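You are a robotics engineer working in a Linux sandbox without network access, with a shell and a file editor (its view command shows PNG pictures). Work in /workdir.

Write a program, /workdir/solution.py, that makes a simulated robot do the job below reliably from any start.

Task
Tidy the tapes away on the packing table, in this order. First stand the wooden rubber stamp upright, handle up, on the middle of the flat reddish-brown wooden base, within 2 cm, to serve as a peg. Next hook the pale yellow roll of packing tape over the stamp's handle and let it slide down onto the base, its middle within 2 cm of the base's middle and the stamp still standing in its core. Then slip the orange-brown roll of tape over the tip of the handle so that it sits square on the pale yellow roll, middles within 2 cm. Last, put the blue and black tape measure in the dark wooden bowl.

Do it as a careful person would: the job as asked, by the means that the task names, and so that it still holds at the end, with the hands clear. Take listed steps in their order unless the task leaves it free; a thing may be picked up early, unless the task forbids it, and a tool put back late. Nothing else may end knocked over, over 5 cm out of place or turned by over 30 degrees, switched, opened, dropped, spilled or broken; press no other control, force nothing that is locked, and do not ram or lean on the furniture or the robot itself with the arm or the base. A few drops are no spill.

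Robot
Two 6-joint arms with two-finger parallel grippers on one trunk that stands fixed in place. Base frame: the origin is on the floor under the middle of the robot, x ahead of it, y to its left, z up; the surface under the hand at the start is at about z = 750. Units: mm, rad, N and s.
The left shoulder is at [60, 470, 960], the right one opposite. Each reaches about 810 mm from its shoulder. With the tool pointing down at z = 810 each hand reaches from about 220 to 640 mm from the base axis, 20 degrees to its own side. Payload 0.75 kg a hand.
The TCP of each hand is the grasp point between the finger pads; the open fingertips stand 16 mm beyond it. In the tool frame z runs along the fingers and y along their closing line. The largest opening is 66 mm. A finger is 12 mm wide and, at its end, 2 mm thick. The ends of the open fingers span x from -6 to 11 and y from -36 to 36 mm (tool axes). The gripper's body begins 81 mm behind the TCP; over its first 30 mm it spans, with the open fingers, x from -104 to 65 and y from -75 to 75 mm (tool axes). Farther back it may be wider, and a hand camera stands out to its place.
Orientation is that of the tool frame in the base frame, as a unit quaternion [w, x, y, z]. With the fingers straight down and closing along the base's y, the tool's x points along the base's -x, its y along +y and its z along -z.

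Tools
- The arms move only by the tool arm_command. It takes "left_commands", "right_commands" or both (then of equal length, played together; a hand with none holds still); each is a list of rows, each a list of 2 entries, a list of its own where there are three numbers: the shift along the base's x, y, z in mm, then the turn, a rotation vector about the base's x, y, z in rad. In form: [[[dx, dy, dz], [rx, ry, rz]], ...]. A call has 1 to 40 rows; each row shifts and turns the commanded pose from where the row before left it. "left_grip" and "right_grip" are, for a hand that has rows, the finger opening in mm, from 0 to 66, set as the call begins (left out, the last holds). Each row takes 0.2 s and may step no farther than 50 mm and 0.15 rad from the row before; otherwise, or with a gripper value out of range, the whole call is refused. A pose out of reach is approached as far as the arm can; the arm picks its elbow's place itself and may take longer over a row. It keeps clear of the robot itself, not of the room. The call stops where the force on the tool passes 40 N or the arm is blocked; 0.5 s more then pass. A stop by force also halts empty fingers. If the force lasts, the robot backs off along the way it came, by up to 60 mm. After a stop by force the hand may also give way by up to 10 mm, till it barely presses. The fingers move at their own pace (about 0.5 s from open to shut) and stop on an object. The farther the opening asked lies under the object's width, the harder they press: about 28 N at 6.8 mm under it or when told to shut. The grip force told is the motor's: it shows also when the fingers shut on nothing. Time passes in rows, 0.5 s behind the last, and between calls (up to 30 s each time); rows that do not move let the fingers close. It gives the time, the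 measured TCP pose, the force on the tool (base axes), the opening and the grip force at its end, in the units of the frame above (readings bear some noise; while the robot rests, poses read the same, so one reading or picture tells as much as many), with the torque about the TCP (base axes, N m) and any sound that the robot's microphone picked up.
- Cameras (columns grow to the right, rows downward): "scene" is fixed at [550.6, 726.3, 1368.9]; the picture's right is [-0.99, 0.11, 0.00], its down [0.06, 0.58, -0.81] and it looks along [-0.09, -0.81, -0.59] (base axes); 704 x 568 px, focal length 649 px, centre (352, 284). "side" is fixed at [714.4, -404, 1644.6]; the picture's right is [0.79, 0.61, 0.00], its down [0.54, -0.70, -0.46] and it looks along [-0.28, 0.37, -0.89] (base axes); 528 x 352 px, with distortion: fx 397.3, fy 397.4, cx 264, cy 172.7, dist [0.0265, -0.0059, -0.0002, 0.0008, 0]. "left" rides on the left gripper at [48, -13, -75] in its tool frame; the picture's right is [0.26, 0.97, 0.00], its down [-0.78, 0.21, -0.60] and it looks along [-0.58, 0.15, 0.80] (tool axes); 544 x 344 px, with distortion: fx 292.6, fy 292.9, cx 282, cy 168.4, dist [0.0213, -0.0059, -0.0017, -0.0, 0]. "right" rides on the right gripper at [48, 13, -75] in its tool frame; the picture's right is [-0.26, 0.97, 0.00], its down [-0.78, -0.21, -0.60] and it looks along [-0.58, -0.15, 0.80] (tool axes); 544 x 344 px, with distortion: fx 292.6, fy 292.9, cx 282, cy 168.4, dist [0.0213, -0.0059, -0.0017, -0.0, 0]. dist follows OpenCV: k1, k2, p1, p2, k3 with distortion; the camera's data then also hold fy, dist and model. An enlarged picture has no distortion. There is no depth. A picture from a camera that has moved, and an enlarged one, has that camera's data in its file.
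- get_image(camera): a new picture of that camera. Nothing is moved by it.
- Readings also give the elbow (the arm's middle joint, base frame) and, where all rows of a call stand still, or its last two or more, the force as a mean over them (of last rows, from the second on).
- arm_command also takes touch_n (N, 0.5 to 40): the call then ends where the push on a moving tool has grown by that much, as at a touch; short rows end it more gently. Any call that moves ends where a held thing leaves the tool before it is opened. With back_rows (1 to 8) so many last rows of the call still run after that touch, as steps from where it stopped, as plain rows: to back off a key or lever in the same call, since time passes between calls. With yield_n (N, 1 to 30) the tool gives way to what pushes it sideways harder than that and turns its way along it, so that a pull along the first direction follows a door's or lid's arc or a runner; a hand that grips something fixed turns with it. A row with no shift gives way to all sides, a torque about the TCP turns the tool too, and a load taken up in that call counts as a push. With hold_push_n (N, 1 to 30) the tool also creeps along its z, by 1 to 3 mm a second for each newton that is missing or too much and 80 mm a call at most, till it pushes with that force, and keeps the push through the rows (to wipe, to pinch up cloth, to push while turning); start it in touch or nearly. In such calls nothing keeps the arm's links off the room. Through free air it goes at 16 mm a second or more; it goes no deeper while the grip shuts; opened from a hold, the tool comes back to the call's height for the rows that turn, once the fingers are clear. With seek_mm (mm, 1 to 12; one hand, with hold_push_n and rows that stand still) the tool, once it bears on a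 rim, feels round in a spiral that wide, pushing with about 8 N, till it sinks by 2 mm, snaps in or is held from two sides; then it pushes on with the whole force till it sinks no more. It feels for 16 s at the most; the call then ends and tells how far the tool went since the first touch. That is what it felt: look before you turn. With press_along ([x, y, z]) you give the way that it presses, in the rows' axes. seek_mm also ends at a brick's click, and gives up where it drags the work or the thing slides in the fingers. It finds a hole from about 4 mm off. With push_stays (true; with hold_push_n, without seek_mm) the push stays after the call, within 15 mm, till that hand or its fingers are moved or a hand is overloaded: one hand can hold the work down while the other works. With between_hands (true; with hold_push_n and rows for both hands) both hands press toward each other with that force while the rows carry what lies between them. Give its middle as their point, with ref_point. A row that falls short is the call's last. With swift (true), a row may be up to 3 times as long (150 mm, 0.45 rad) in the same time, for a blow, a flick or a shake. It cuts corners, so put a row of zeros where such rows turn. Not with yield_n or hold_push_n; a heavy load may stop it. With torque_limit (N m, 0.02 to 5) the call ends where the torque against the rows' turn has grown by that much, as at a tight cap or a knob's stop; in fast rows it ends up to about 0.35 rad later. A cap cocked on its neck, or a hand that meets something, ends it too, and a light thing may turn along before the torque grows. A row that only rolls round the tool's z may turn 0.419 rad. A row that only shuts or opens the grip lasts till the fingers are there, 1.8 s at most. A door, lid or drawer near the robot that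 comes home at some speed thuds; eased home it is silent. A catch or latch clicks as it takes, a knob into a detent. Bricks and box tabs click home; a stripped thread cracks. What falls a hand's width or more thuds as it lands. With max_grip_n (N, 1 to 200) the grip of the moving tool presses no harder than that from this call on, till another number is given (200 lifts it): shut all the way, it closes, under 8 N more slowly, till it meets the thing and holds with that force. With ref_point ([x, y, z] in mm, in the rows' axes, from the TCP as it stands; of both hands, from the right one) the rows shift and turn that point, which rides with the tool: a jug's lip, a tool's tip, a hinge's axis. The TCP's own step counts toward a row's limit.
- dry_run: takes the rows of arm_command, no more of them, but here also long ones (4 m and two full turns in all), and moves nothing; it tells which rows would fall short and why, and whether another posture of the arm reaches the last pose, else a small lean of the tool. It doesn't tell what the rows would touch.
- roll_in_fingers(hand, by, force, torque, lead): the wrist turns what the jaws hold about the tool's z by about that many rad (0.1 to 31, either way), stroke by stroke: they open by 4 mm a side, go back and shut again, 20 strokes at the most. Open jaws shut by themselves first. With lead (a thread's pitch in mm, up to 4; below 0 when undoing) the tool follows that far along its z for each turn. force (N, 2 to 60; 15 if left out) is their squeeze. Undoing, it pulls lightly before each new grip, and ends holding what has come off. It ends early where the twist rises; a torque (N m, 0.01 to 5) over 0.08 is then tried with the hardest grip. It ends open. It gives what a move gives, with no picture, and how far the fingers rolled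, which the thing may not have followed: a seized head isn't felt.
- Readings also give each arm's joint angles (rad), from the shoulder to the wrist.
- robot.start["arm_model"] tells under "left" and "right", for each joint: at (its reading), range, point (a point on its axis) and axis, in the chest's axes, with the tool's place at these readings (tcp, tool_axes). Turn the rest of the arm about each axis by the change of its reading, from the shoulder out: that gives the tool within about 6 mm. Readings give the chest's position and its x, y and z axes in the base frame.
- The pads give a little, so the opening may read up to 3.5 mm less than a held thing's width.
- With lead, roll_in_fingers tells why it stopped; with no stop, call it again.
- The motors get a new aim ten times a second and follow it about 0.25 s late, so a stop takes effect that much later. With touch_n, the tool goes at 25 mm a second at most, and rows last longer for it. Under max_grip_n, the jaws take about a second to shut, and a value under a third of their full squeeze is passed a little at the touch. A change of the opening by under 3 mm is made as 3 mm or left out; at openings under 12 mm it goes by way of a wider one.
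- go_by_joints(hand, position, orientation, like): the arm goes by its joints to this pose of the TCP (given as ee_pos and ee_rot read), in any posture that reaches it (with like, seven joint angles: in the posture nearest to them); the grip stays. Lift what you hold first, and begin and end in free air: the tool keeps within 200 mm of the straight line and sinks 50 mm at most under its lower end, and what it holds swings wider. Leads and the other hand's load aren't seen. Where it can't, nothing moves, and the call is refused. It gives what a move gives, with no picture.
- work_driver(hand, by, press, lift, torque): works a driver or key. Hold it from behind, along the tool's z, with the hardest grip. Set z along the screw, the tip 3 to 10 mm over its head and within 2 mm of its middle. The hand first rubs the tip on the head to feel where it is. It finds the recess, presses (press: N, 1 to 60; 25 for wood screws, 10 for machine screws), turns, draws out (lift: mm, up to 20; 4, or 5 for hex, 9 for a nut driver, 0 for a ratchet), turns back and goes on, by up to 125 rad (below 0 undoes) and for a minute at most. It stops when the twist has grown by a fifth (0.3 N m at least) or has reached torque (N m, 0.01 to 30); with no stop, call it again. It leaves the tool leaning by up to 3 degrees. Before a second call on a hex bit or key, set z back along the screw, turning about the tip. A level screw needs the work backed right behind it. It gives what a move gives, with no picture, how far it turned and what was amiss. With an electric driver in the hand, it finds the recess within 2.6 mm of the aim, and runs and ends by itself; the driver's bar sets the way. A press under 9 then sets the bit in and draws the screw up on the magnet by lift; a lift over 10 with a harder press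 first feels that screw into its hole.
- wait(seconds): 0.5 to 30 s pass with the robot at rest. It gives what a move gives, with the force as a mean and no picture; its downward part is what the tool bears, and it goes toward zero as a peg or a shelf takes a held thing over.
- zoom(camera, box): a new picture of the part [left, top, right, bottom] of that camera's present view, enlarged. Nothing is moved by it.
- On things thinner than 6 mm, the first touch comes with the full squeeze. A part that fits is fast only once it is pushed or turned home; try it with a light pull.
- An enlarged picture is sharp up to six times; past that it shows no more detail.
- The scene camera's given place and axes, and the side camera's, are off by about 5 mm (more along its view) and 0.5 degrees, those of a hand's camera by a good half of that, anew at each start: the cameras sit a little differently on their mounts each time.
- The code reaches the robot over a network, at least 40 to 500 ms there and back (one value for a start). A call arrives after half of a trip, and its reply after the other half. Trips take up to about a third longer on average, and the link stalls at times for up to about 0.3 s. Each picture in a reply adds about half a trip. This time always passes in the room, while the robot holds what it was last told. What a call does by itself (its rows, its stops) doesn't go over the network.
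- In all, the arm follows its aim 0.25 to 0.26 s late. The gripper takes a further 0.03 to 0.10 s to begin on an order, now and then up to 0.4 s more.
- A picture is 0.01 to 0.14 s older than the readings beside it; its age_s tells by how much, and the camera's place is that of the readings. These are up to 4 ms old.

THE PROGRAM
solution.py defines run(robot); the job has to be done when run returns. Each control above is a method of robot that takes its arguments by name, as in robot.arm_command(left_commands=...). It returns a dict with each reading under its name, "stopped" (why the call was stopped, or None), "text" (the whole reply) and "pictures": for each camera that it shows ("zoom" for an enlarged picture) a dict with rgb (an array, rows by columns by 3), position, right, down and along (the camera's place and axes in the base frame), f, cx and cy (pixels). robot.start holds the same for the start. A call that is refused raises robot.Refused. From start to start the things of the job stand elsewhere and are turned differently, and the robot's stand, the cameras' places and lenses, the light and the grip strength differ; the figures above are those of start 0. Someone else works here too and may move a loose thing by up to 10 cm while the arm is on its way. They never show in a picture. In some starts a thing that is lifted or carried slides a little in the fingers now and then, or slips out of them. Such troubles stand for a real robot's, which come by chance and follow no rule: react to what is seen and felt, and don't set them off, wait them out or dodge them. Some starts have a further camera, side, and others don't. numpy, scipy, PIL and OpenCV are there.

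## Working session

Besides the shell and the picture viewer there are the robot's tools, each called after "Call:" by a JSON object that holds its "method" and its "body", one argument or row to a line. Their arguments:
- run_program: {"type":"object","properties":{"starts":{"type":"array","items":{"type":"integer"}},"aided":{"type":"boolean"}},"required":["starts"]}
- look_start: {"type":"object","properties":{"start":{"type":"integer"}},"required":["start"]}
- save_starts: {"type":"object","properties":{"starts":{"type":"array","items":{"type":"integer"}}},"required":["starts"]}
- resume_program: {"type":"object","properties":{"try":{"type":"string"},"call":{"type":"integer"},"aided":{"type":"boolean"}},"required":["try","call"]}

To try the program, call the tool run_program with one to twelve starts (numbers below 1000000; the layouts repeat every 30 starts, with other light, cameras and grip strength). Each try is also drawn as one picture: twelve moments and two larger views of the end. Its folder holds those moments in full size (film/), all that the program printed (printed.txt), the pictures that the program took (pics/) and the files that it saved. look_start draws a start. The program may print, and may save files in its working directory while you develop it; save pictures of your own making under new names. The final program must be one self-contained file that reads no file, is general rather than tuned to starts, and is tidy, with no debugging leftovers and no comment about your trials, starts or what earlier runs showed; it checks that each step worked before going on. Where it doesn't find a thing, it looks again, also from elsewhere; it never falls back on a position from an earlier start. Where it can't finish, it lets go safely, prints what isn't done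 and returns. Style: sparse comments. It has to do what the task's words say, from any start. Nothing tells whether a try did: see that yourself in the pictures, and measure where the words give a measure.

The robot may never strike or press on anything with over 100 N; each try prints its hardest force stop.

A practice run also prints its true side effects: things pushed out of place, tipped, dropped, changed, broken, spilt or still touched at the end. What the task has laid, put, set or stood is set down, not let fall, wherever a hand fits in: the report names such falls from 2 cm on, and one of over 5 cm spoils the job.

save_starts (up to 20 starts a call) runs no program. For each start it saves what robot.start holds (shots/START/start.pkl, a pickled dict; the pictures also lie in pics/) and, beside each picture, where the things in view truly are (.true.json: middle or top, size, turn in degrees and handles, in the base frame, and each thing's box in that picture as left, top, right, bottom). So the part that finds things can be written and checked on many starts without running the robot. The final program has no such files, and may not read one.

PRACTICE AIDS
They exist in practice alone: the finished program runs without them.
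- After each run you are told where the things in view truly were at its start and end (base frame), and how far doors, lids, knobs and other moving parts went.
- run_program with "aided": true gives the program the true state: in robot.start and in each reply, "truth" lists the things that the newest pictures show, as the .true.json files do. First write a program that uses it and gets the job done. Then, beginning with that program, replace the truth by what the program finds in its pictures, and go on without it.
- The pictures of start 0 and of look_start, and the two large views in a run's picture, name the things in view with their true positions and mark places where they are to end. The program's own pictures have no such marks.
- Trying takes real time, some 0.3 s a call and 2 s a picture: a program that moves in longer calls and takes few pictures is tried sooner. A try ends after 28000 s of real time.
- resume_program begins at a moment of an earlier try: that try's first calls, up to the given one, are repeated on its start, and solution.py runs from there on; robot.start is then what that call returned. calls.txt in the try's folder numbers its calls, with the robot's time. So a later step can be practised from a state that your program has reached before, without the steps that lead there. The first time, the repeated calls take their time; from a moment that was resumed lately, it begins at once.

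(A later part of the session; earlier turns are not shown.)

```bash
cd /workdir; cat src/a_head.py src/b_models.py
```

```text
"""Stand the stamp on the base, stack both tape rolls over it, put the tape measure in the bowl.

Things are found by fitting their outlines to the pictures. The fixed cameras give rough places;
the hand cameras measure target and load relative to the fingers, and so the hand's true tilt too.
"""
import cv2
import numpy as np
from scipy.spatial import ConvexHull
from scipy.spatial.transform import Rotation

TABLE = 750.0
X, Y, Z = np.eye(3)


# ---------------------------------------------------------------- geometry

def unit(v):
    return v / np.maximum(np.linalg.norm(v, axis=-1, keepdims=True), 1e-9)


def turn(rotvec):
    return Rotation.from_rotvec(rotvec).as_matrix()


def rotvec(R):
    return Rotation.from_matrix(R).as_rotvec()


def angle(a, b):
    return np.arctan2(np.linalg.norm(np.cross(a, b)), a @ b)


def swing(a, b):
    """The shortest turn that takes direction a to direction b."""
    return turn(unit(np.cross(a, b)) * angle(a, b))


def flat(v):
    return v * (X + Y)


def apart(a, b):
    return np.linalg.norm(flat(a - b), axis=-1)


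def bearing(v):
    return np.arctan2(v[1], v[0])


class Pose:
    def __init__(self, p=(0, 0, 0), R=np.eye(3)):
        self.p, self.R = np.array(p, float), np.array(R, float)

    def __call__(self, points):
        return np.asarray(points) @ self.R.T + self.p

    def __matmul__(self, other):
        return Pose(self(other.p), self.R @ other.R)

    def inv(self):
        return Pose(-self.p @ self.R, self.R.T)

    def shifted(self, by):
        return Pose(self.p + by, self.R)

    def turned(self, R, about):
        return Pose(about + R @ (self.p - about), R @ self.R)

    @property
    def up(self):
        return self.R[:, 2]



def twist(a, b):
    """The shift and the turn from pose a to pose b."""
    return np.r_[b.p - a.p, rotvec(b.R @ a.R.T)]

# ---------------------------------------------------------------- shapes of the things

def ring(r, z, n=48):
    a = np.arange(n) * 2 * np.pi / n
    return np.c_[r * np.cos(a), r * np.sin(a), np.full(n, z)]


def lathe(profile, n=48):
    return np.vstack([ring(r, z, n) for r, z in profile])


def rectangle(x, y, z):
    return np.array([[x, y, z], [-x, y, z], [-x, -y, z], [x, -y, z]], float)


def disc(r, y, z, n=32):
    return ring(r, y, n)[:, [0, 2, 1]] + z * Z


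def along_loop(corners, step):
    """Evenly spaced points of a closed polygon, and its direction at each."""
    sides = np.roll(corners, -1, 0) - corners
    lengths = np.linalg.norm(sides, axis=1)
    ends = np.cumsum(lengths)
    s = np.arange(step / 2, ends[-1], step)
    i = np.searchsorted(ends, s)
    ways = unit(sides[i])
    return corners[i] + ways * (s - ends[i] + lengths[i])[:, None], ways


class Solid:
    """The convex hull of some corners, rounded off by a radius, less a convex hollow."""

    def __init__(self, corners, rounding=0.0, hollow=None):
        self.corners, self.rounding = np.array(corners, float), rounding
        self.planes = np.unique(ConvexHull(self.corners).equations.round(3), axis=0)
        self.hollow = None if hollow is None else Solid(hollow)

    def distance(self, points):
        outside = (points @ self.planes[:, :3].T + self.planes[:, 3]).max(-1) - self.rounding
        return np.maximum(outside, -self.hollow.distance(points)) if self.hollow else outside

    def crossing(self, points, eye, grown):
        """Where the sight lines from the points enter and leave the hull, in mm."""
        rate = unit(eye - points) @ self.planes[:, :3].T
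        rate[np.abs(rate) < 1e-6] = 1e-6
        at = (grown - points @ self.planes[:, :3].T - self.planes[:, 3]) / rate
        return np.where(rate < 0, at, 0).max(1).clip(0), np.where(rate > 0, at, 1e6).min(1)

    def hides(self, points, eye, margin):
        near, far = self.crossing(points, eye, 0.6 * self.rounding + margin)
        hidden = np.minimum(far, np.linalg.norm(eye - points, axis=1)) > near
        if self.hollow:
            enter, leave = self.hollow.crossing(points, eye, -margin)
            hidden &= (enter > near) | (leave < far)
        return hidden

    def silhouette(self, eye, step):
        middle = self.corners.mean(0)
        rays = (self.corners - eye) @ swing(Z, unit(middle - eye))
        image = rays[:, :2] / rays[:, 2:].clip(1)
        hull = cv2.convexHull(np.float32(1000 * image), returnPoints=False)[:, 0]
        points, ways = along_loop(self.corners[hull], step)
        out = unit(np.cross(ways, points - eye))
        out *= np.sign(np.sum(out * (points - middle), 1))[:, None]
        return points + self.rounding * out, ways


class Shape:
    """Solids, lines that show on them, and spots of known colour. The origin is mid-foot."""

    def __init__(self, name, solids, lines=(), spots=(), yaw_period=0, tilt_doubt=0.05, step=4.0):
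        self.name, self.solids, self.spots, self.step = name, solids, dict(spots), step
        self.yaw_period, self.tilt_doubt = yaw_period, tilt_doubt
        self.lines = [along_loop(line, step) for line in lines]
        self.corners = np.vstack([s.corners + s.rounding * unit(s.corners - s.corners.mean(0)) for s in solids])
        self.middle = self.extent(Pose())[1] / 2 * Z

    def extent(self, pose):
        """The heights of its lowest and its highest point."""
        heights = np.concatenate([pose(s.corners)[:, 2] + way * s.rounding for s in self.solids for way in (-1, 1)])
        return heights.min(), heights.max()

    def distance(self, pose, points):
        return np.min([s.distance(pose.inv()(points)) for s in self.solids], axis=0)

    def hides(self, pose, points, eye, margin):
        back = pose.inv()
        points, eye = back(points), back(eye)
        return np.any([s.hides(points, eye, margin) for s in self.solids], axis=0)

    def edges(self, pose, eye):
        local_eye = pose.inv()(eye)
        parts = [s.silhouette(local_eye, self.step) for s in self.solids] + self.lines
        points = pose(np.vstack([p for p, _ in parts]))
        ways = np.vstack([w for _, w in parts]) @ pose.R.T
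        seen = ~self.hides(pose, points, eye, -0.3)
        return points[seen], ways[seen]


def roll_shape(name, colour):
    body = Solid(lathe([(49.4, 0), (49.4, 47.7)]), hollow=lathe([(38.3, -50), (38.3, 100)]))
    lines = [ring(49.3, 47.7), ring(40, 47.7), ring(38.3, 47.7), ring(38.3, 0)]
    spots = {colour: np.vstack([ring(44.5, 48, 24), ring(49.4, 30, 12)]), 'print': ring(38, 34, 16)}
    return Shape(name, [body], lines, spots, tilt_doubt=0.008, step=5.0)


def stamp_shape():
    head = [(7.2, 36), (12.3, 50), (15.4, 58.5), (15.8, 63), (14.8, 68), (11.5, 72.5), (6.2, 76), (0.5, 78)]
    solids = [Solid(np.vstack([rectangle(28.4, 12.4, 5.9), rectangle(28.4, 12.4, 14.7)]), rounding=2.5),
              Solid(lathe([(8.9, 18), (7.2, 36)], 16)), Solid(lathe(head, 32))]
    spots = {'beech': np.vstack([ring(14.5, 69, 8), ring(8, 75, 6), ring(13, 52, 6),
                                 rectangle(25, 8, 17.5), rectangle(17, 8, 17.5)])}
    return Shape('stamp', solids, [], spots, np.pi, tilt_doubt=0.012, step=3.0)


def base_shape():
    body = Solid(np.vstack([rectangle(41, 58.5, 1.5), rectangle(41, 58.5, 18.2)]), rounding=1.5)
    grid = np.array([[x, y, 20] for x in np.linspace(-35, 35, 5) for y in np.linspace(-52, 52, 6)])
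    return Shape('base', [body], [rectangle(42.1, 59.6, 19.3)], {'teak': grid}, np.pi, step=5.0)


def measure_shape():
    arch = [(32.5 * np.cos(a) - 0.7, 33 + 32.3 * np.sin(a)) for a in np.radians(np.arange(0, 181, 15))]
    outline = arch + [(-33.5, 3), (34, 3)]
    body = Solid([[x, y, z] for x, z in outline for y in (-13.5, 13.5)], rounding=2.0)
    faces = [disc(27.5, y, 33.8) - 1.4 * X for y in (-16.3, 16.3)]
    blue = [disc(23, y, 33.8, 12)[[0, 1, 2, 4, 5, 6, 7, 8, 10, 11]] for y in (-17.5, 17.5)]
    button = np.array([[x, y, z] for x, z in ((19, 64), (25, 59)) for y in (-3, 3)])
    black = disc(34.5, 0, 33, 16)[[0, 1, 3, 4, 5, 6, 7, 8]]
    spots = {'blue': np.vstack(blue + [button]), 'black': np.vstack([black + 9 * Y, black - 9 * Y])}
    return Shape('tape measure', [body], faces, spots, 2 * np.pi)


def bowl_shape():
    body = Solid(lathe([(29, 0), (43.5, 13), (52, 29), (55.5, 43), (57.5, 55)]),
                 hollow=lathe([(26, 6), (39, 15), (47, 29), (51, 43), (53.5, 57), (54, 110)]))
    spots = {'dark wood': np.vstack([ring(55.5, 56.5, 16), ring(50, 43, 16), ring(43, 24, 12)])}
    return Shape('bowl', [body], [ring(57.4, 55.3), ring(24.2, 7.2)], spots, tilt_doubt=0.03, step=5.0)


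def finger_corners(sections, opening):
    return [np.array([[x, side * (y + opening / 2), z] for z, xs, ys in sections for x in xs for y in ys])
            for side in (-1, 1)]


def finger_shape(sections, opening):
    return Shape('fingers', [Solid(corners) for corners in finger_corners(sections, opening)], step=1.5)


# Sections of a finger in the tool frame: z, its span in x, and its span outward from the pad.
FINGER = [(15.8, (-1.2, 8.6), (0, 2)), (-25, (-16, 16.7), (4.1, 20.2)),
          (-48, (-26, 26), (5, 29)), (-78, (-26, 26), (5, 29))]
STAMP, BASE, MEASURE, BOWL = stamp_shape(), base_shape(), measure_shape(), bowl_shape()
YELLOW, BROWN = roll_shape('yellow roll', 'yellow'), roll_shape('brown roll', 'orange')
THINGS = [YELLOW, BROWN, BASE, STAMP, BOWL, MEASURE]



def stances(shape, fallen, z=TABLE):
    """The ways in which the thing may stand, or else lie, on a level top."""
    if not fallen:
        poses, period = [Pose()], shape.yaw_period
    else:
        tips = {STAMP: [1.56 * X, 1.89 * Y], MEASURE: [np.pi / 2 * X, -np.pi / 2 * X, 1.57 * Y, -1.57 * Y],
                YELLOW: [np.pi / 2 * X], BROWN: [np.pi / 2 * X]}.get(shape, [])
        poses, period = [Pose(R=turn(tip)) for tip in tips], 2 * shape.yaw_period or np.pi
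        poses = [pose.shifted(-shape.extent(pose)[0] * Z) for pose in poses]
    yaws = np.arange(0, min(period, 2 * np.pi) - 0.01, np.radians(15)) if period else [0]
    return [Pose(z * Z, turn(yaw * Z)) @ pose for pose in poses for yaw in yaws]
```

```bash
cd /workdir; cat src/c_vision.py
```

```text
# ---------------------------------------------------------------- seeing

# Mean and spread of log(R/G), log(G/B) and log(brightness), all relative to the white paper.
COLOURS = {
    'yellow': ((0.08, 0.42, -0.33), (0.05, 0.17, 0.35)),
    'orange': ((0.33, 0.5, -0.6), (0.09, 0.22, 0.4)),
    'print': ((0.27, -0.1, -0.65), (0.12, 0.1, 0.45)),
    'beech': ((0.25, 0.35, -0.43), (0.07, 0.13, 0.35)),
    'teak': ((0.39, 0.37, -0.9), (0.07, 0.12, 0.35)),
    'blue': ((-0.17, -0.35, -0.9), (0.14, 0.16, 0.55)),
    'black': ((0.02, 0.03, -1.25), (0.07, 0.09, 0.45)),
    'dark wood': ((0.3, 0.18, -1.85), (0.12, 0.12, 0.55)),
}
OPPONENT = np.float32([[0.33, 0.33, 0.33], [1.5, -1.5, 0], [0, 1.2, -1.2]])


def blur(image, sigma):
    return cv2.GaussianBlur(image, (0, 0), sigma)


def read_at(image, uv):
    uv = np.float32(uv)
    values = cv2.remap(image, uv.reshape(-1, uv.shape[-2], 2), None, cv2.INTER_LINEAR,
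                       borderMode=cv2.BORDER_REPLICATE)
    return values.reshape(uv.shape[:-1] + image.shape[2:])


def paper_white(rgb):
    pixels = rgb[::3, ::3].reshape(-1, 3) + 1
    low = pixels.min(1)
    pale = pixels[(low > 0.72 * pixels.max(1)) & (low >= np.percentile(low, 50))]
    if len(pale) < 50:
        return np.full(3, np.percentile(pixels, 99), np.float32)
    pale = pale[pale.min(1) > 0.6 * np.percentile(pale.min(1), 90)]
    unclipped = pale[pale.max(1) < 250]
    return np.median(unclipped if len(unclipped) >= 50 else pale, axis=0)


class Camera:
    """A camera's geometry. `blockers` are (shape, pose, margin) that may hide things from it."""

    def __init__(self, picture):
        axes = Rotation.from_matrix(np.c_[picture['right'], picture['down'], picture['along']]).as_matrix()
        self.pose = Pose(picture['position'], axes)
        self.f = np.array([picture['f'], picture.get('fy', picture['f'])])
        self.centre = np.array([picture['cx'], picture['cy']]) - 0.5
        self.size = np.array(picture['rgb'].shape[1::-1])
        self.blockers = []

    @property
    def eye(self):
        return self.pose.p

    def project(self, points):
        local = (points - self.eye) @ self.pose.R
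        return self.centre + self.f * local[..., :2] / local[..., 2:].clip(1)

    def holds(self, uv, border=3):
        return np.all((uv >= border) & (uv <= self.size - 1 - border), axis=-1)

    def shows(self, points, border=3):
        seen = self.holds(self.project(points), border)
        for shape, pose, margin in self.blockers:
            if seen.any():
                seen[seen] = ~shape.hides(pose, points[seen], self.eye, margin)
        return seen

    def share(self, shape, pose, border=3):
        """How much of the shape's outline is in view."""
        return self.shows(shape.edges(pose, self.eye)[0], border).mean()

    def scale(self, point):
        """Pixels to the millimetre."""
        return self.f[0] / max((point - self.eye) @ self.pose.R[:, 2], 40)

    def normals(self, points, ways):
        return unit(self.project(points + 0.1 * ways) - self.project(points))[:, ::-1] * [1, -1]


class View(Camera):
    def __init__(self, picture):
        super().__init__(picture)
        rgb = picture['rgb']
        if 'dist' in picture:
            K = np.array([[self.f[0], 0, self.centre[0]], [0, self.f[1], self.centre[1]], [0, 0, 1]])
            maps = cv2.initUndistortRectifyMap(K, np.array(picture['dist'], float), None, K,
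                                               rgb.shape[1::-1], cv2.CV_32FC1)
            rgb = cv2.remap(rgb, *maps, cv2.INTER_LINEAR, borderMode=cv2.BORDER_REPLICATE)
        self.rgb = np.float32(rgb) / paper_white(np.float32(rgb))
        self.cache = {}

    def cached(self, key, make):
        if key not in self.cache:
            self.cache[key] = make()
        return self.cache[key]

    def likeness(self, colour):
        def logs():
            rgb = np.log(blur(self.rgb, 1.0) + 0.02)
            return np.dstack([rgb[..., 0] - rgb[..., 1], rgb[..., 1] - rgb[..., 2], rgb.mean(2)])

        def make():
            mean, spread = np.float32(COLOURS[colour])
            return 1 / (1 + (np.sum(((self.cached('logs', logs) - mean) / spread) ** 2, 2) / 8) ** 2)
        return self.cached(colour, make)

    def gradient(self, sigma):
        """Colour gradient relative to the brightness, as (rows, columns, 3) along x and along y."""
        def make():
            image = blur(self.rgb, sigma) @ OPPONENT.T
            level = blur(image[..., 0], 2 * sigma)[..., None] + 0.12
            return [cv2.Sobel(image, -1, *d) * np.float32(np.hypot(sigma, 0.8) / 8) / level for d in ((1, 0), (0, 1))]
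        return self.cached(('gradient', sigma), make)

    def edge_field(self, reach):
        """Edge directions as doubled-angle vectors, spread over `reach` pixels."""
        def make():
            sigma = 0.8 if reach < 4 else 1.6
            gx, gy = self.gradient(sigma)
            xx, yy, xy = (gx * gx).sum(2), (gy * gy).sum(2), (gx * gy).sum(2)
            field = np.dstack([xx - yy, 2 * xy]) / (xx + yy + 0.05 ** 2)[..., None]
            field = blur(field, reach) * np.float32(np.hypot(1, reach / sigma / 2))
            return field / np.maximum(np.linalg.norm(field, axis=2, keepdims=True), 1)
        return self.cached(('field', reach), make)

    def nearest_edges(self, uv, normals, reach):
        """For each point, the offset along its normal to the likeliest edge, and that edge's clarity."""
        sigma = 0.8 if reach < 8 else 1.6
        steps = np.linspace(-reach - 1, reach + 1, int(min(4 * reach, 40)) + 5)
        at = uv[:, None] + steps[:, None] * normals[:, None]
        gx, gy = (read_at(g, at) for g in self.gradient(sigma))
        nx, ny = normals.T[:, :, None, None]
        across = np.linalg.norm(gx * nx + gy * ny, axis=2)
        aside = np.linalg.norm(gx * ny - gy * nx, axis=2)
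        before, here, after = across[:, :-2], across[:, 1:-1], across[:, 2:]
        clarity = here ** 2 / (here ** 2 + 4 * aside[:, 1:-1] ** 2 + 0.025 ** 2) * (here >= before) * (here > after)
        best = np.argmax(clarity * here ** 0.3 * np.exp(-(steps[1:-1] / reach) ** 2), axis=1)
        pick = np.arange(len(uv)), best
        peak = 0.5 * (after - before)[pick] / np.maximum((2 * here - before - after)[pick], 1e-6)
        return steps[best + 1] + peak.clip(-0.5, 0.5) * (steps[1] - steps[0]), clarity[pick]

    def spots(self, shape, pose):
        spots = {}
        for colour, points in shape.spots.items():
            points = pose(points)
            spots[colour] = points[~shape.hides(pose, points, self.eye, -1.0)]
        return spots


class Sighting:
    """A fitted pose, with the shares of the outline and of the colours that the picture bears out."""

    def __init__(self, view, shape, pose, doubt):
        self.pose, self.doubt, self.outline, self.colour = pose, doubt, 0.0, 0.0
        points, ways = shape.edges(pose, view.eye)
        seen = view.shows(points)
        self.in_view = seen.mean() if len(seen) else 0.0
        if seen.sum() >= 12:
            slack = max(1.2, 0.7 * view.scale(pose(shape.middle)))
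            offsets, clarity = view.nearest_edges(view.project(points[seen]),
                                                  view.normals(points[seen], ways[seen]), 1.5 * slack)
            self.outline = np.mean(np.minimum(1.3 * clarity, 1) / (1 + (offsets / slack) ** 4))
            likeness = []
            for colour, spots in view.spots(shape, pose).items():
                spots = spots[view.shows(spots)]
                if len(spots):
                    likeness.extend(read_at(view.likeness(colour), view.project(spots)))
            self.colour = np.mean(likeness) if len(likeness) >= 3 else 0.5
        self.score = self.outline * np.sqrt(self.colour) * min(1, self.in_view / 0.4) ** 0.3


def fit(view, shape, start, loose, reaches=(5, 4, 3, 2, 1.3, 1, 1), axes=np.eye(3)):
    """Pull the shape's edges onto the picture's. `loose` is how far, in mm along and rad about
    the given axes, the pose may be expected to lie from `start`."""
    axes = np.kron(np.eye(2), axes)
    stiffness = axes @ np.diag(1 / np.square(loose)) @ axes.T
    pose, knowledge = start, stiffness
    for reach in reaches:
        middle = pose(shape.middle)
        points, ways = shape.edges(pose, view.eye)
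        seen = view.shows(points)
        if seen.sum() < 12:
            break
        points, normals = points[seen], view.normals(points[seen], ways[seen])
        uv, reach = view.project(points), max(1.5, reach * view.scale(middle))
        offsets, clarity = view.nearest_edges(uv, normals, reach)
        pull = np.stack([np.sum((view.project(points + 0.1 * a) - uv) * normals, 1) * 10 for a in (X, Y, Z)], 1)
        J = np.c_[pull, np.cross(points - middle, pull)]
        strayed = np.r_[middle - start(shape.middle), rotvec(pose.R @ start.R.T)]
        noise, step = max(0.5, reach / 4), np.zeros(6)
        for width in (3, 2, 1.5, 1.5):
            weight = clarity / (1 + ((offsets - J @ step) / (width * noise)) ** 2) ** 2
            weight *= min(1, 30 / len(seen)) / noise ** 2
            knowledge = J.T * weight @ J + stiffness
            step = np.linalg.solve(knowledge, J.T @ (weight * offsets) - stiffness @ strayed)
        pose = pose.turned(turn(step[3:]), middle).shifted(step[:3])
    return Sighting(view, shape, pose, np.sqrt(np.diag(np.linalg.inv(knowledge))))


def search(view, shape, stances, low, high, loose, keep=6):
    """The best sighting of the shape in one of these stances, its middle between two corners."""
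    grid = np.stack(np.meshgrid(*(np.arange(a, b + 1, 5.0) for a, b in zip(low[:2], high[:2])), [0.0]), -1)
    height = stances[0](shape.middle)[2] * Z
    tiles = [grid[i:i + 20, j:j + 20].reshape(-1, 3)
             for i in range(0, grid.shape[0], 20) for j in range(0, grid.shape[1], 20)]
    guesses = []
    for tile in tiles:
        tile = tile[view.holds(view.project(tile + height), -10)]
        if len(tile) == 0:
            continue
        here = tile.mean(0)
        field = view.edge_field(float(np.clip(2 ** round(np.log2(2.5 * view.scale(here + height))), 1, 8)))
        for stance in stances:
            pose = stance.shifted(here - flat(stance(shape.middle)))
            shifts = (tile - here)[:, None]
            spots = view.spots(shape, pose)
            colour = sum(read_at(view.likeness(c), view.project(p + shifts)).sum(1)
                         for c, p in spots.items() if len(p)) / sum(map(len, spots.values()))
            if colour.max() < 0.15:
                break
            shifts, colour = shifts[colour > 0.7 * colour.max()], colour[colour > 0.7 * colour.max()]
            points, ways = shape.edges(pose, view.eye)
            nx, ny = view.normals(points, ways).T
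            uv = view.project(points + shifts)
            match = np.sum(read_at(field, uv) * np.c_[nx * nx - ny * ny, 2 * nx * ny], 2)
            score = np.mean(match * view.holds(uv), 1) * np.sqrt(colour)
            guesses.append((score.max(), pose.shifted(shifts[score.argmax(), 0])))
    chosen = []
    for _, pose in sorted(guesses, key=lambda g: -g[0]):
        if len(chosen) < keep and sum(apart(pose.p, c.p) < 20 for c in chosen) < 3:
            chosen.append(pose)
    return max((fit(view, shape, pose, loose) for pose in chosen), key=lambda s: s.score, default=None)
```

```bash
cd /workdir; cat src/d_arm.py
```

```text
# ---------------------------------------------------------------- arms

OPEN = 66.0
PAD = np.array([3.5, 0, 5])
DOWN = np.diag([-1.0, 1, -1])
BODY = np.vstack([rectangle(25, 75, -81), rectangle(25, 35, -81), rectangle(45, 28, -81) - 59 * X,
                  rectangle(15, 35, -62) + 51 * X])


class Trouble(Exception):
    pass


def tool(yaw, lean=0.0):
    """Fingers down, then leaning about their closing line toward the bearing `yaw`."""
    return turn(yaw * Z) @ turn(-lean * Y) @ DOWN


def hand_points(opening):
    fingers = [corners.reshape(-1, 4, 3) for corners in finger_corners(FINGER[:3], opening)]
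    rungs = [f[k] + (f[k + 1] - f[k]) * t for f in fingers for k in (0, 1) for t in (0, 1 / 3, 2 / 3, 1)]
    return np.vstack(rungs + [BODY])


def signed_angle(a, b, axis):
    return np.arctan2(np.cross(a, b) @ axis, a @ b)


class Arm:
    """Poses are those of the true hand: the readings, corrected by what its camera has shown."""

    def __init__(self, robot, side):
        self.robot, self.side = robot, side
        model = robot.start['arm_model'][side]
        joints = np.array(model['point'] + [model['tcp']])[[1, 3, 5, 7]] + robot.start['chest position']
        self.shoulder, self.links = joints[0], np.linalg.norm(np.diff(joints, axis=0), axis=1)
        self.home = Pose(self.shoulder + [230, 20 * np.sign(self.shoulder[1]), 90], DOWN)
        self.offset, self.tilt, self.checked_at = np.zeros(3), np.zeros(3), None
        self.drag = np.zeros(6)
        self.load = self.hold = None
        self.note(robot.start)
        self.mount, self.mount_score = Pose(), 0.0
        self.adopt(robot.start['pictures'][side])

    def note(self, reply):
        w, x, y, z = reply[self.side + '_ee_rot']
        self.reading = Pose(reply[self.side + '_ee_pos'], Rotation.from_quat([x, y, z, w]).as_matrix())
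        self.width = reply[self.side + '_grip_width']

    def facing(self, point):
        return turn(bearing(point - self.shoulder) * Z)

    @property
    def hand(self):
        return Pose(self.reading.p + self.offset, turn(self.facing(self.reading.p) @ self.tilt) @ self.reading.R)

    def as_read(self, hand):
        p = hand.p - self.offset
        return Pose(p, turn(-self.facing(p) @ self.tilt) @ hand.R)

    def correct(self, tilt, shift):
        self.tilt += tilt @ self.facing(self.reading.p)
        self.offset += shift

    def tilt_doubt(self):
        if self.checked_at is None:
            return 0.06
        return min(0.008 + 0.0001 * np.linalg.norm(self.reading.p - self.checked_at), 0.03)

    def adopt(self, picture):
        """A view from this hand. The open fingertips in it tell how the camera sits on its mount."""
        view = View(picture)
        if self.mount_score < 0.88 and self.width > 55:
            tips = finger_shape(FINGER[:2], self.width)
            view.blockers = [(finger_shape(FINGER[1:], self.width), self.reading, 0.3)]
            starts = [self.reading.shifted(view.pose.R @ [a, b, 0]) for a in (-2, 2) for b in (-4, 0, 4)]
            best = max((fit(view, tips, start, [3, 3, 3, 1e-4, 1e-4, 1e-4], (3, 2, 1, 1)) for start in starts),
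                       key=lambda s: s.outline)
            if best.outline > self.mount_score:
                self.mount, self.mount_score = best.pose.inv() @ view.pose, best.outline
        self.view = view
        return self.aimed(self.hand)

    def picture(self):
        reply = self.robot.get_image(camera=self.side)
        return self.adopt(reply['pictures'][self.side])

    def aimed(self, hand, things=()):
        """The last view, as if taken from this pose of the hand among these things."""
        self.view.pose = hand @ self.mount
        self.view.blockers = [(finger_shape(FINGER, self.width), hand, 1.5)]
        self.view.blockers += [(shape, pose, 2.0) for shape, pose in things]
        if self.load:
            self.view.blockers.append((self.load, hand @ self.hold, 1.0))
        return self.view

    def joints(self, hand):
        """A point and the axis of each joint, with the elbow up."""
        upper, fore, last = self.links
        wrist = hand.p - last * hand.up
        out, reach = unit(wrist - self.shoulder), np.linalg.norm(wrist - self.shoulder)
        across = unit(np.cross(Z, out))
        along = (upper ** 2 - fore ** 2 + reach ** 2) / (2 * reach)
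        elbow = self.shoulder + along * out + np.sqrt(max(upper ** 2 - along ** 2, 2500)) * np.cross(out, across)
        forearm = unit(wrist - elbow)
        axes = [Z, across, across, forearm, unit(np.cross(forearm, hand.up)), hand.up]
        return np.array([self.shoulder, self.shoulder, elbow, wrist, wrist, wrist]), np.array(axes)

    def strain(self, hand):
        """0 for an easy posture, 1 and more near the arm's limits."""
        reach = np.linalg.norm(hand.p - self.links[2] * hand.up - self.shoulder) / self.links[:2].sum()
        if reach > 0.985:
            return 100 * reach
        _, axes = self.joints(hand)
        bend = angle(axes[3], hand.up)
        wring, roll = signed_angle(axes[1], axes[4], axes[3]), signed_angle(axes[4], hand.R[:, 1], hand.up)
        excess = np.array([(reach - 0.88) / 0.08, (0.5 - reach) / 0.15, (0.8 - bend) / 0.4, (bend - 1.8) / 0.25,
                           (abs(wring) - 0.3) / 0.8, (abs(roll) - 2.2) / 0.5]).clip(0)
        return np.sum(excess ** 2 + excess ** 6) + 0.05 * roll ** 2

    def friction(self, hand):
        """The Jacobian, how far each joint trails its command while it moves, and how far it sags."""
        points, axes = self.joints(hand)
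        reach = apart(points[3], points[0])
        trail = np.array([2.4, 0.042 * reach, 6, 2.5, 2.5, 2.5]) * 1e-3
        sag = np.array([0, 0.075, 0.035, 0, 0, 0]) * (reach - 400) * 1e-3
        return np.vstack([np.cross(axes, hand.p - points).T, axes.T]), trail, sag

    def between(self, a, b, pace=28.0):
        """Poses from a to b that start and end slowly and keep the wrist from rolling past its stop.
        The lean turns along with the hand, so a load stays level, unless that strains the arm."""
        def split(pose, level):
            lean = swing(-Z, pose.up)
            facing = bearing(pose.p - self.shoulder)
            yaw = facing + (bearing(-(lean.T @ pose.R)[:, 0]) - facing + np.pi) % (2 * np.pi) - np.pi
            return np.r_[pose.p, rotvec(lean) @ turn(level * yaw * Z), yaw]
        paths = []
        for level in (1, 0):
            start, way = split(a, level), split(b, level) - split(a, level)
            count = int(1.5 * max(np.linalg.norm(way[:3]), 230 * np.linalg.norm(way[3:])) / pace) + 2
            steps = [start + way * t * t * (3 - 2 * t) for t in np.linspace(0, 1, count + 1)[1:]]
            path = [Pose(s[:3], turn(turn(level * s[6] * Z) @ s[3:6]) @ tool(s[6])) for s in steps]
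            paths.append((max(map(self.strain, path)) - 2 * level, path))
        return min(paths, key=lambda p: p[0])[1]

    def move(self, *hands, pace=28.0):
        """Go through these poses, leading each joint by as much as friction and weight hold it back."""
        path = [self.reading]
        for hand in hands:
            path += self.between(path[-1], self.as_read(hand), pace)
        aims = []
        for before, pose in zip([None] + path, path):
            J, trail, sag = self.friction(pose)
            if before:
                self.drag = np.clip(self.drag.clip(-1, 1) + np.linalg.solve(J, twist(before, pose)) / 3e-4, -1, 1)
            lead = J @ (trail * self.drag - sag)
            aims.append(Pose(pose.p + lead[:3], turn(lead[3:]) @ pose.R))
        rows = []
        for step in map(twist, aims, aims[1:]):
            parts = int(max(np.linalg.norm(step[:3]) / 48, np.linalg.norm(step[3:]) / 0.145)) + 1
            rows += [(step / parts).reshape(2, 3).tolist()] * parts
        for first in range(0, len(rows), 40):
            self.command(rows[first:first + 40])

    def lower(self, hand, pace):
        """Go down to the pose and tell how far above it something held the hand up."""
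        self.move(hand, pace=pace)
        short = self.hand.p[2] - hand.p[2]
        if short > 4:
            J, trail, _ = self.friction(self.reading)
            self.drag += np.linalg.solve(J, twist(self.hand, hand)) / trail
            self.move(self.hand)
        return short

    def command(self, rows, opening=None):
        grip = {} if opening is None else {self.side + '_grip': float(np.clip(opening, 0, OPEN))}
        reply = self.robot.arm_command(**{self.side + '_commands': rows}, **grip)
        self.note(reply)
        if reply['stopped']:
            self.drag = np.zeros(6)
            raise Trouble(f"the {self.side} arm {reply['stopped']}")

    def settle(self, hand, within=1.5, tries=4):
        for _ in range(tries):
            error = twist(self.hand, hand)
            if np.linalg.norm(error[:3]) < within and np.linalg.norm(error[3:]) < 0.01 * within:
                break
            self.move(hand)

    def grip(self, opening):
        self.command([[[0, 0, 0], [0, 0, 0]]] * 3, opening)
```

```bash
cd /workdir; cat src/e_plan.py src/f_job.py
```

```text
# ---------------------------------------------------------------- choosing grasps and viewpoints

# What each thing is to rest on, and how far above that one's foot.
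SEATS = {STAMP: (BASE, 20), YELLOW: (STAMP, 0), BROWN: (YELLOW, 48), MEASURE: (BOWL, 13)}
# The opening to come in with, and the width where the thing is held.
WIDTHS = {STAMP: (58, 30), YELLOW: (34, 12), BROWN: (36, 12), MEASURE: (64, 33)}
WALL = 43.9
YAWS = np.radians(np.arange(0, 360, 15))
LEANS = np.radians([0, 10, 20, 27, 34, 40, 46])


def cheapest(options):
    return min(options, key=lambda option: option[0])


def grasps(shape, camera_side):
    """Poses of the hand in the thing's frame, each with a cost of its own."""
    def at(point, R, cost=0.0):
        return cost + angle(R[:, 2], -Z) ** 2, Pose(point - R @ PAD, R)

    for lean in LEANS:
        if shape is STAMP:
            yield from (at(61 * Z, tool(yaw, lean)) for yaw in YAWS)
        elif shape is MEASURE:
            yield from (at(42 * Z, tool(yaw, way * lean)) for yaw in (0, np.pi) for way in (1, -1))
        else:
            rim = (38 if shape is YELLOW else 35) * Z
            for R in (tool(yaw, lean) for yaw in YAWS):
                yield at(rim - WALL * camera_side * R[:, 1], R)
                yield at(rim + WALL * camera_side * R[:, 1], R, 1.5)


def crowding(points, things, room=18.0):
    gaps = [shape.distance(pose, points).min() for shape, pose in things
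            if np.linalg.norm(points - pose(shape.middle), axis=1).min() < 80 + room]
    gaps.append(points[:, 2].min() - TABLE + 2)
    return sum(4 * max(1 - gap / room, 0) ** 2 + 20 * (gap < 2) for gap in gaps)


def awkwardness(arm, hand, opening, things):
    cost = arm.strain(hand)
    if cost > 50:
        return cost
    return max(cost, arm.strain(hand.shifted(70 * Z))) + crowding(hand(hand_points(opening)), things)


def best_placing(arm, shape, hold, seat, things):
    """The cost and the pose of the hand that sets its load upright on the seat most easily."""
    outward = unit(flat(seat - arm.shoulder))
    options = []
    for yaw in YAWS:
        hand = Pose(seat, turn(yaw * Z)) @ hold.inv()
        cost = awkwardness(arm, hand, WIDTHS[shape][1] + 9, things)
        if shape is MEASURE:
            overhang = np.max((hand(BODY) - seat) @ outward)
            cost += max((overhang - 65) / 15, 0) ** 2
        options.append((cost, hand))
    return cheapest(options)


def best_grasp(arms, shape, pose, seat, things):
    """The cost, the arm and the pose of the hand for taking the thing to the seat."""
    options = [(cost + awkwardness(arm, pose @ grasp, WIDTHS[shape][0], things), arm, grasp)
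               for arm in arms for cost, grasp in grasps(shape, np.sign(arm.mount.p[1]))]
    best, placings = (np.inf, None, None), {}
    for cost, arm, grasp in sorted(options, key=lambda option: option[0]):
        if cost < min(best[0], 50):
            hold = grasp.inv()
            kind = arm, *np.round(hold.p / 3), *np.round(hold.up * 20)
            if kind not in placings:
                placings[kind] = best_placing(arm, shape, hold, seat, things)[0]
            best = cheapest([best, (cost + placings[kind], arm, pose @ grasp)])
    return best


def headroom(arm, path, things, margin, gap=22.0):
    """How high the hand has to be along the path to clear all that stands within the margin."""
    local = hand_points(arm.width)
    if arm.load:
        local = np.vstack([local, arm.hold(arm.load.corners)])
    points = np.vstack([hand(local) - hand.p[2] * Z for hand in path])
    height = TABLE + 25 - points[:, 2].min()
    for shape, pose in things:
        middle = pose(shape.middle)
        near = apart(points, middle) < apart(pose(shape.corners), middle).max() + margin
        if near.any():
            height = max(height, shape.extent(pose)[1] - points[near, 2].min())
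    return height + gap


def viewpoint(arm, hand, shape, world, above):
    """A pose near the given one, and turned like it, from which the hand's camera sees the thing well."""
    back, aside = unit(flat(hand.R[:, 0])), unit(flat(hand.R[:, 1]))
    others = [(other, pose) for other, pose in world.items() if other is not shape]
    options = []
    for a in range(-20, 101, 20):
        for b in range(-100, 101, 20) if arm.load else range(-40, 41, 20):
            there = hand.shifted(a * back + b * aside)
            there.p[2] = max(hand.p[2] + above, headroom(arm, [there], world.items(), 60))
            share = arm.aimed(there, others).share(shape, world[shape], border=25)
            options.append((0.05 * arm.strain(there) - share + np.linalg.norm(there.p - hand.p) / 500, there))
    return cheapest(options)[1]

# ---------------------------------------------------------------- the job

SURE = 0.45
REGION = [200, -620], [780, 620]


def tilt_from(expected, pose):
    """The turn that makes the fitted pose stand as the expected one does."""
    return rotvec(swing(pose.R @ expected.R[2], Z))


def levelled(shape, pose, expected, eye):
    """The fitted pose in the expected stance, moved along the sight line to the expected height."""
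    middle = pose(shape.middle)
    ray = middle - eye
    pose = pose.turned(turn(tilt_from(expected, pose)), middle)
    return pose.shifted(ray * (expected(shape.middle) - middle)[2] / ray[2])


class Job:
    def __init__(self, robot):
        self.robot = robot
        self.arms = [Arm(robot, side) for side in ('left', 'right')]
        self.world = {}

    def others(self, shape):
        return [(other, pose) for other, pose in self.world.items() if other is not shape]

    def seat(self, shape):
        support, height = SEATS[shape]
        return self.world[support].p + height * Z

    # -- looking

    def survey(self, pictures):
        views = [View(pictures[name]) for name in ('scene', 'side') if name in pictures]
        for shape in THINGS:
            for view in views:
                standing = stances(shape, False)
                seen = search(view, shape, standing, *REGION, [50, 50, 1, 0.005, 0.005, 0.3])
                if seen and seen.score > SURE:
                    self.world[shape] = levelled(shape, seen.pose, standing[0], view.eye)
                    break

    def look(self, arm, wanted=None):
        """Take a picture with the hand, correct the hand's pose by it and update the things near by."""
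        arm.picture()
        if arm.load:
            self.inspect_load(arm)
        doubt = arm.tilt_doubt()
        depth, span = 1 + 180 * doubt, 8 + 500 * doubt
        found = {}
        for shape, expected in self.world.items():
            view, middle = arm.aimed(arm.hand, self.others(shape)), expected(shape.middle)
            if shape is wanted or apart(middle, arm.hand.p) < 200 and view.share(shape, expected) > 0.3:
                loose = [30, 30, 2 * depth, 2 * doubt, 2 * doubt, 0.2]
                seen = [fit(view, shape, expected, loose),
                        search(view, shape, [expected], middle - span, middle + span, loose, keep=3)]
                seen = max(filter(None, seen), key=lambda s: s.score)
                if seen.score > SURE:
                    found[shape] = seen
        if not found:
            return found

        tilts = np.array([tilt_from(self.world[shape], seen.pose) for shape, seen in found.items()])
        weights = np.array([1 / (seen.doubt[3:] ** 2 + shape.tilt_doubt ** 2) for shape, seen in found.items()])
        tilt = np.sum(weights * tilts, 0) / (weights.sum(0) + doubt ** -2)
        if weights[:, :2].sum(0).min() > 0.02 ** -2:
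            arm.checked_at = arm.reading.p
        arm.correct(tilt, np.zeros(3))

        for shape, seen in found.items():
            pose = seen.pose.turned(turn(tilt), arm.hand.p)
            pose = pose.turned(turn(tilt_from(self.world[shape], pose)), pose(shape.middle))
            found[shape] = fit(arm.aimed(arm.hand, self.others(shape)), shape, pose,
                               [10, 10, 2 * depth, 0.006, 0.006, 0.1], (3, 2, 1.3, 1))
        rises = [(self.world[shape].p - seen.pose.p)[2] for shape, seen in found.items()]
        weights = np.array([1 / (seen.doubt[2] ** 2 + (1 if shape is wanted else 4)) for shape, seen in found.items()])
        rise = weights @ rises / (weights.sum() + depth ** -2) * Z
        poses = {shape: levelled(shape, seen.pose.shifted(rise), self.world[shape], arm.view.eye + rise)
                 for shape, seen in found.items()}
        # The thing that seems to have moved least tells how far off the hand is.
        shift = min((self.world[shape](shape.middle) - pose(shape.middle) for shape, pose in poses.items()),
                    key=np.linalg.norm)
        arm.correct(np.zeros(3), rise + shift)
        self.world.update({shape: pose.shifted(shift) for shape, pose in poses.items()})
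        return found

    def inspect_load(self, arm):
        shape, hand = arm.load, arm.hand
        if abs(arm.width - WIDTHS[shape][1]) > 6:
            raise Trouble(f'the {shape.name} is not in the fingers')
        view = arm.aimed(hand)
        view.blockers.pop()
        seen = fit(view, shape, hand @ arm.hold, [4, 1, 4, 0.05, 0.1, 0.05], axes=hand.R)
        self.held = seen
        arm.hold = hand.inv() @ seen.pose

    # -- moving

    def travel(self, arm, goal, margin=110):
        start = arm.hand
        height = headroom(arm, [start] + arm.between(start, goal), self.world.items(), margin)
        if start.p[2] < height - 3:
            arm.move(start.shifted((height - start.p[2]) * Z))
        over = goal.shifted(max(height - goal.p[2], 0) * Z)
        arm.move(over)
        arm.settle(over, within=6, tries=1)
        if over.p[2] > goal.p[2] + 3:
            arm.move(goal)

    def find(self, arm, shape, hand, above):
        self.travel(arm, viewpoint(arm, hand, shape, self.world, above))
        if shape not in self.look(arm, shape):
            raise Trouble(f'the {shape.name} is not where it was')

    def pick(self, shape):
        _, arm, hand = best_grasp(self.arms, shape, self.world[shape], self.seat(shape), self.others(shape))
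        for other in self.arms:
            if other is not arm:
                self.park(other)
        arm.grip(OPEN)
        self.find(arm, shape, hand, 85)
        _, _, hand = best_grasp([arm], shape, self.world[shape], self.seat(shape), self.others(shape))
        above = (shape.extent(self.world[shape])[1] + 30 - hand.p[2]) * Z
        arm.grip(WIDTHS[shape][0])
        arm.move(Pose(flat(hand.p) + arm.hand.p * Z, hand.R), hand.shifted(above))
        arm.settle(hand.shifted(above), within=4)
        before = self.world[shape]
        if shape not in self.look(arm, shape):
            raise Trouble(f'the {shape.name} is not under the hand')
        hand = hand.shifted(self.world[shape](shape.middle) - before(shape.middle))
        arm.settle(hand.shifted(above), within=5)
        if arm.lower(hand, pace=15) > 9:
            raise Trouble(f'the fingers came down on something at the {shape.name}')
        arm.settle(hand, within=3, tries=1)
        arm.grip(0)
        hold = arm.hand.inv() @ self.world.pop(shape)
        arm.load, arm.hold = shape, hold.shifted(((hand.inv() @ before).p - hold.p) * Y)
        arm.move(arm.hand.shifted(30 * Z), pace=15)
        self.look(arm)
        return arm

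    def place(self, arm):
        shape = arm.load
        support = SEATS[shape][0]
        _, hand = best_placing(arm, shape, arm.hold, self.seat(shape), self.others(shape))
        self.find(arm, support, hand, 40)
        R = turn(bearing((hand @ arm.hold).R[:, 0]) * Z)

        def goal(height):
            return Pose(self.seat(shape) + height * Z, R) @ arm.hold.inv()
        over = headroom(arm, [arm.hand, goal(0)], self.world.items(), 15, gap=15) - goal(0).p[2]
        self.travel(arm, goal(over + 7), margin=15)
        arm.settle(goal(over), within=4)
        height = 26 if shape is YELLOW else 12
        if arm.lower(goal(height), pace=15) > 9:
            raise Trouble(f'the {shape.name} came down on something')
        arm.settle(goal(height), within=3, tries=1)
        self.look(arm, support)
        arm.settle(goal(height), within=2)
        for depth in (6, 11, 16):
            if arm.lower(goal(-depth), pace=8) > 4:
                break
        pose = arm.hand @ arm.hold
        if pose.p[2] > self.seat(shape)[2] + 8:
            raise Trouble(f'the {shape.name} did not go all the way down')
        arm.grip(arm.width + 10)
        self.world[shape] = Pose(flat(pose.p) + self.seat(shape) * Z, R)
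        arm.load = None
        arm.move(arm.hand.shifted(55 * Z), pace=12)
        arm.grip(OPEN)
        self.find(arm, shape, hand, 70)

    def park(self, arm):
        if np.linalg.norm(arm.hand.p - arm.home.p) > 50:
            self.travel(arm, arm.home)

    def work(self):
        self.survey(self.robot.start['pictures'])
        for shape in SEATS:
            self.place(self.pick(shape))
        for arm in self.arms:
            self.park(arm)


def run(robot):
    Job(robot).work()
```

```bash
cd /workdir; cat dev/x_debug.py; cat dev/lg.sh; cat dev/show.py; cat dev/V.py; ls runs/012_start0 runs/012_start0/pics | head -60
```

```text
import pickle as _pk, traceback as _tb, time as _time
_NAMES={'rubber stamp':'stamp','packing tape roll':'yellow roll','brown parcel tape roll':'brown roll','tape measure':'tape measure','dark wooden bowl':'bowl','sanded display base':'base'}
class _Spy:
    def __init__(s,robot):
        s._r=robot; s.start=robot.start; s.Refused=robot.Refused; s.n=0; s.out=open('log.txt','w'); s.truth={}; s.pics=[]; s.last=robot.start; s.pic=None
        s._truth(robot.start)
    def say(s,*a): print('%3d %5.0f'%(s.n,s.last['t']),*a,file=s.out,flush=True)
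    def _truth(s,r):
        for t in r.get('truth') or []:
            if t['name'] in _NAMES and 'centre' in t:
                n=_NAMES[t['name']]; old=s.truth.get(n); s.truth[n]=t
                if old and (np.linalg.norm(np.array(old['centre'])-t['centre'])>1.5 or abs(old['tilt']-t['tilt'])>1): s.say('      TRUE',n,[int(c) for c in t['centre']],'yaw',int(t['yaw']),'tilt',t['tilt'],'foot',int(t['foot_top_z'][0]))
    def __getattr__(s,name):
        f=getattr(s._r,name)
        def g(**k):
            r=f(**k); s.n+=1
            if 't' in r: s.last=r
            if name=='arm_command':
                side='left' if 'left_commands' in k else 'right'; rows=np.array(k[side+'_commands'])
                s.say('   ',side[0],len(rows),rows[:,0].sum(0).round(0).astype(int),'->',np.array(r[side+'_ee_pos']),'F',np.round(r[side+'_force']).astype(int),'w',r[side+'_grip_width'],r['stopped'] or '',*[l for l in r['text'].split('\n') if 'sound' in l or 'heard' in l or 'short' in l])
            if r.get('pictures'): s.pic=list(r['pictures'].values())[0]
            s._truth(r)
            return r
        return g
def _wrap(cls,name,after=None):
    f=getattr(cls,name)
    def g(self,*a,**k):
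        spy=self.robot; spy.say(name,*[getattr(x,'name',getattr(x,'side','')) for x in a if hasattr(x,'name') or hasattr(x,'side')]); r=None
        try:
            r=f(self,*a,**k); return r
        except Trouble as e:
            if not hasattr(e,'told'): spy.say('TROUBLE',e); e.told=1
            raise
        finally:
            if after: after(self,spy,r,*a)
    setattr(cls,name,g)
def _tup(p): return (p.p,p.R)
def _after_look(job,spy,found,arm,*a):
    txt=' '.join('%s %.2f/%.2f/%.2f'%(s.name[:5],g.outline,g.colour,g.in_view) for s,g in (found or {}).items())
    spy.say('  #%d'%len(spy.pics),txt,'| tilt',np.degrees(arm.tilt)[:2],'off',arm.offset)
    if arm.load:
        P=arm.hand@arm.hold; h=getattr(job,'held',None)
        spy.say('     load',arm.hold(arm.load.middle),'tilt %.1f'%np.degrees(angle(P.up,Z)),'mid',P(arm.load.middle),'%.2f/%.2f/%.2f'%(h.outline,h.colour,h.in_view) if h else '')
        sup=SEATS[arm.load][0]
        if sup in (found or {}) and sup.name in spy.truth and arm.load.name in spy.truth:
            est=P(arm.load.middle)-job.world[sup](sup.middle); tru=np.array(spy.truth[arm.load.name]['centre'])-spy.truth[sup.name]['centre']
            spy.say('     REL',arm.load.name[:5],'dist %.0f'%apart(est,0*Z),'err',(est-tru)@turn(bearing(arm.hand.R[:,1])*Z),'true tilt',spy.truth[arm.load.name]['tilt'])
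    spy.pics.append(dict(n=spy.n,pic=spy.pic,side=arm.side,cam=_tup(arm.hand@arm.mount),hand=_tup(arm.hand),width=arm.width,world={s.name:_tup(p) for s,p in job.world.items()},found=[s.name for s in found or {}],load=(arm.load.name,_tup(arm.hand@arm.hold)) if arm.load else None,truth=dict(spy.truth)))
def _after_world(job,spy,*a): spy.say('  world',*['%s %s'%(s.name[:5],p(s.middle).round(0).astype(int)) for s,p in job.world.items()])
_wrap(Job,'look',_after_look)
for _n in ('survey','place'): _wrap(Job,_n,_after_world)
for _n in ('pick','park','find','recover','hunt'):
    if hasattr(Job,_n): _wrap(Job,_n)
_moves=[]; _mv=Arm.move
def _move(a,*h,**k):
    r0=a.reading; _mv(a,*h,**k); _moves.append((a.side,_tup(r0),_tup(a.as_read(h[-1])),_tup(a.reading),a.drag.copy(),a.load.name if a.load else None,k.get('pace')))
Arm.move=_move
_run=run
def run(robot):
    np.set_printoptions(precision=1,suppress=True,linewidth=200)
    spy=_Spy(robot); t0=_time.process_time()
    try: _run(spy)
    except Exception: spy.say(_tb.format_exc()); print('CRASH',_tb.format_exc().strip().split('\n')[-1][-150:])
    spy.say('cpu %.0f'%(_time.process_time()-t0))
    _pk.dump(spy.pics,open('log.pkl','wb')); _pk.dump(_moves,open('moves.pkl','wb'))
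#!/bin/bash
# lg.sh run start from to  : log lines for calls from..to
awk -v a=${3:-0} -v b=${4:-9999} '$1+0>=a && $1+0<=b && $1 ~ /^[0-9]+$/' /workdir/runs/$1_start$2/log.txt | grep -v -e ' look ' -e Traceback | sed -e 's/  */ /g' -e 's/\[ /[/g' | cut -d' ' -f2,4- | cut -c1-170
import sys
from V import *
d=glob.glob('/workdir/runs/%s_start%s'%(sys.argv[1],sys.argv[2]))[0]; L=logof(d+'/log.pkl')
idx=[]
for a in sys.argv[3:]:
    if '-' in a: x,y=a.split('-'); idx+=range(int(x),min(int(y)+1,len(L)))
    else: idx.append(int(a))
ims=[]
for i in idx or range(len(L)):
    r=L[i]; v=View(r['pic']); v.pose=Pose(*r['cam']); H=Pose(*r['hand'])
    items=[(BYNAME[n],Pose(*p),(0,255,0) if n in r['found'] else (255,0,255)) for n,p in r['world'].items()]
    if r['load']: items.append((BYNAME[r['load'][0]],Pose(*r['load'][1]),(0,200,255)))
    v.blockers=[(s,p,0) for s,p,_ in items]+([(finger_shape(FINGER,r['width']),H,0)] if r['width'] is not None else [])
    im=draw(v,items); cv2.putText(im,str(i),(4,22),0,.8,(255,0,0),2); ims.append(im)
n=len(ims); cols=1 if n==1 else 2 if n<=4 else 3 if n<=9 else 4
montage(ims,cols,'/workdir/dev/a.png',min(1.4,1500/(cols*max(i.shape[1] for i in ims))))
import glob
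from common import *
for f in sorted(glob.glob('/workdir/src/[a-z]_*.py')): exec(compile(open(f).read(),f,'exec'))
np.set_printoptions(precision=1,suppress=True,linewidth=200)
NAMES={'rubber stamp':STAMP,'packing tape roll':YELLOW,'brown parcel tape roll':BROWN,'tape measure':MEASURE,'dark wooden bowl':BOWL,'sanded display base':BASE}
BYNAME={s.name:s for s in THINGS}
def tpose(t):
    c=np.array(t['centre'],float); c[2]=t['foot_top_z'][0]
    return Pose(c,turn(Z*np.radians(t['yaw'])))
def quat(q): return Rotation.from_quat([q[1],q[2],q[3],q[0]]).as_matrix()
def draw(v,items,scale=1,gain=1.3,crop=None):
    im=(np.clip(v.rgb*0.75,0,1)**(1/gain)*255).astype(np.uint8)
    im=cv2.resize(im,None,fx=scale,fy=scale,interpolation=cv2.INTER_CUBIC)
    old=v.blockers
    for sh,pose,col in items:
        v.blockers=[b for b in old if b[0] is not sh]
        P,W=sh.edges(pose,v.eye); s=v.shows(P) if sh.name!='fingers' else np.ones(len(P),bool)
        for q in (v.project(P[s])+.5)*scale-.5:
            if abs(q).max()<5000: cv2.circle(im,(int(round(q[0]*8)),int(round(q[1]*8))),8,col,-1,cv2.LINE_AA,3)
    v.blockers=old
    return im
runs/012_start0:
calls.txt
film
film.png
log.pkl
log.txt
moves.pkl
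pics
printed.txt
solution.py

runs/012_start0/pics:
000_left.json
000_left.png
000_right.json
000_right.png
000_scene.json
000_scene.png
000_side.json
000_side.png
006_right.json
006_right.png
009_right.json
009_right.png
014_right.json
014_right.png
019_right.json
019_right.png
024_right.json
024_right.png
034_right.json
034_right.png
039_right.json
039_right.png
043_right.json
043_right.png
048_right.json
048_right.png
052_right.json
052_right.png
057_right.json
057_right.png
068_right.json
068_right.png
073_right.json
073_right.png
077_right.json
077_right.png
083_right.json
083_right.png
086_right.json
086_right.png
091_right.json
091_right.png
099_right.json
099_right.png
105_left.json
105_left.png
108_left.json
108_left.png
```

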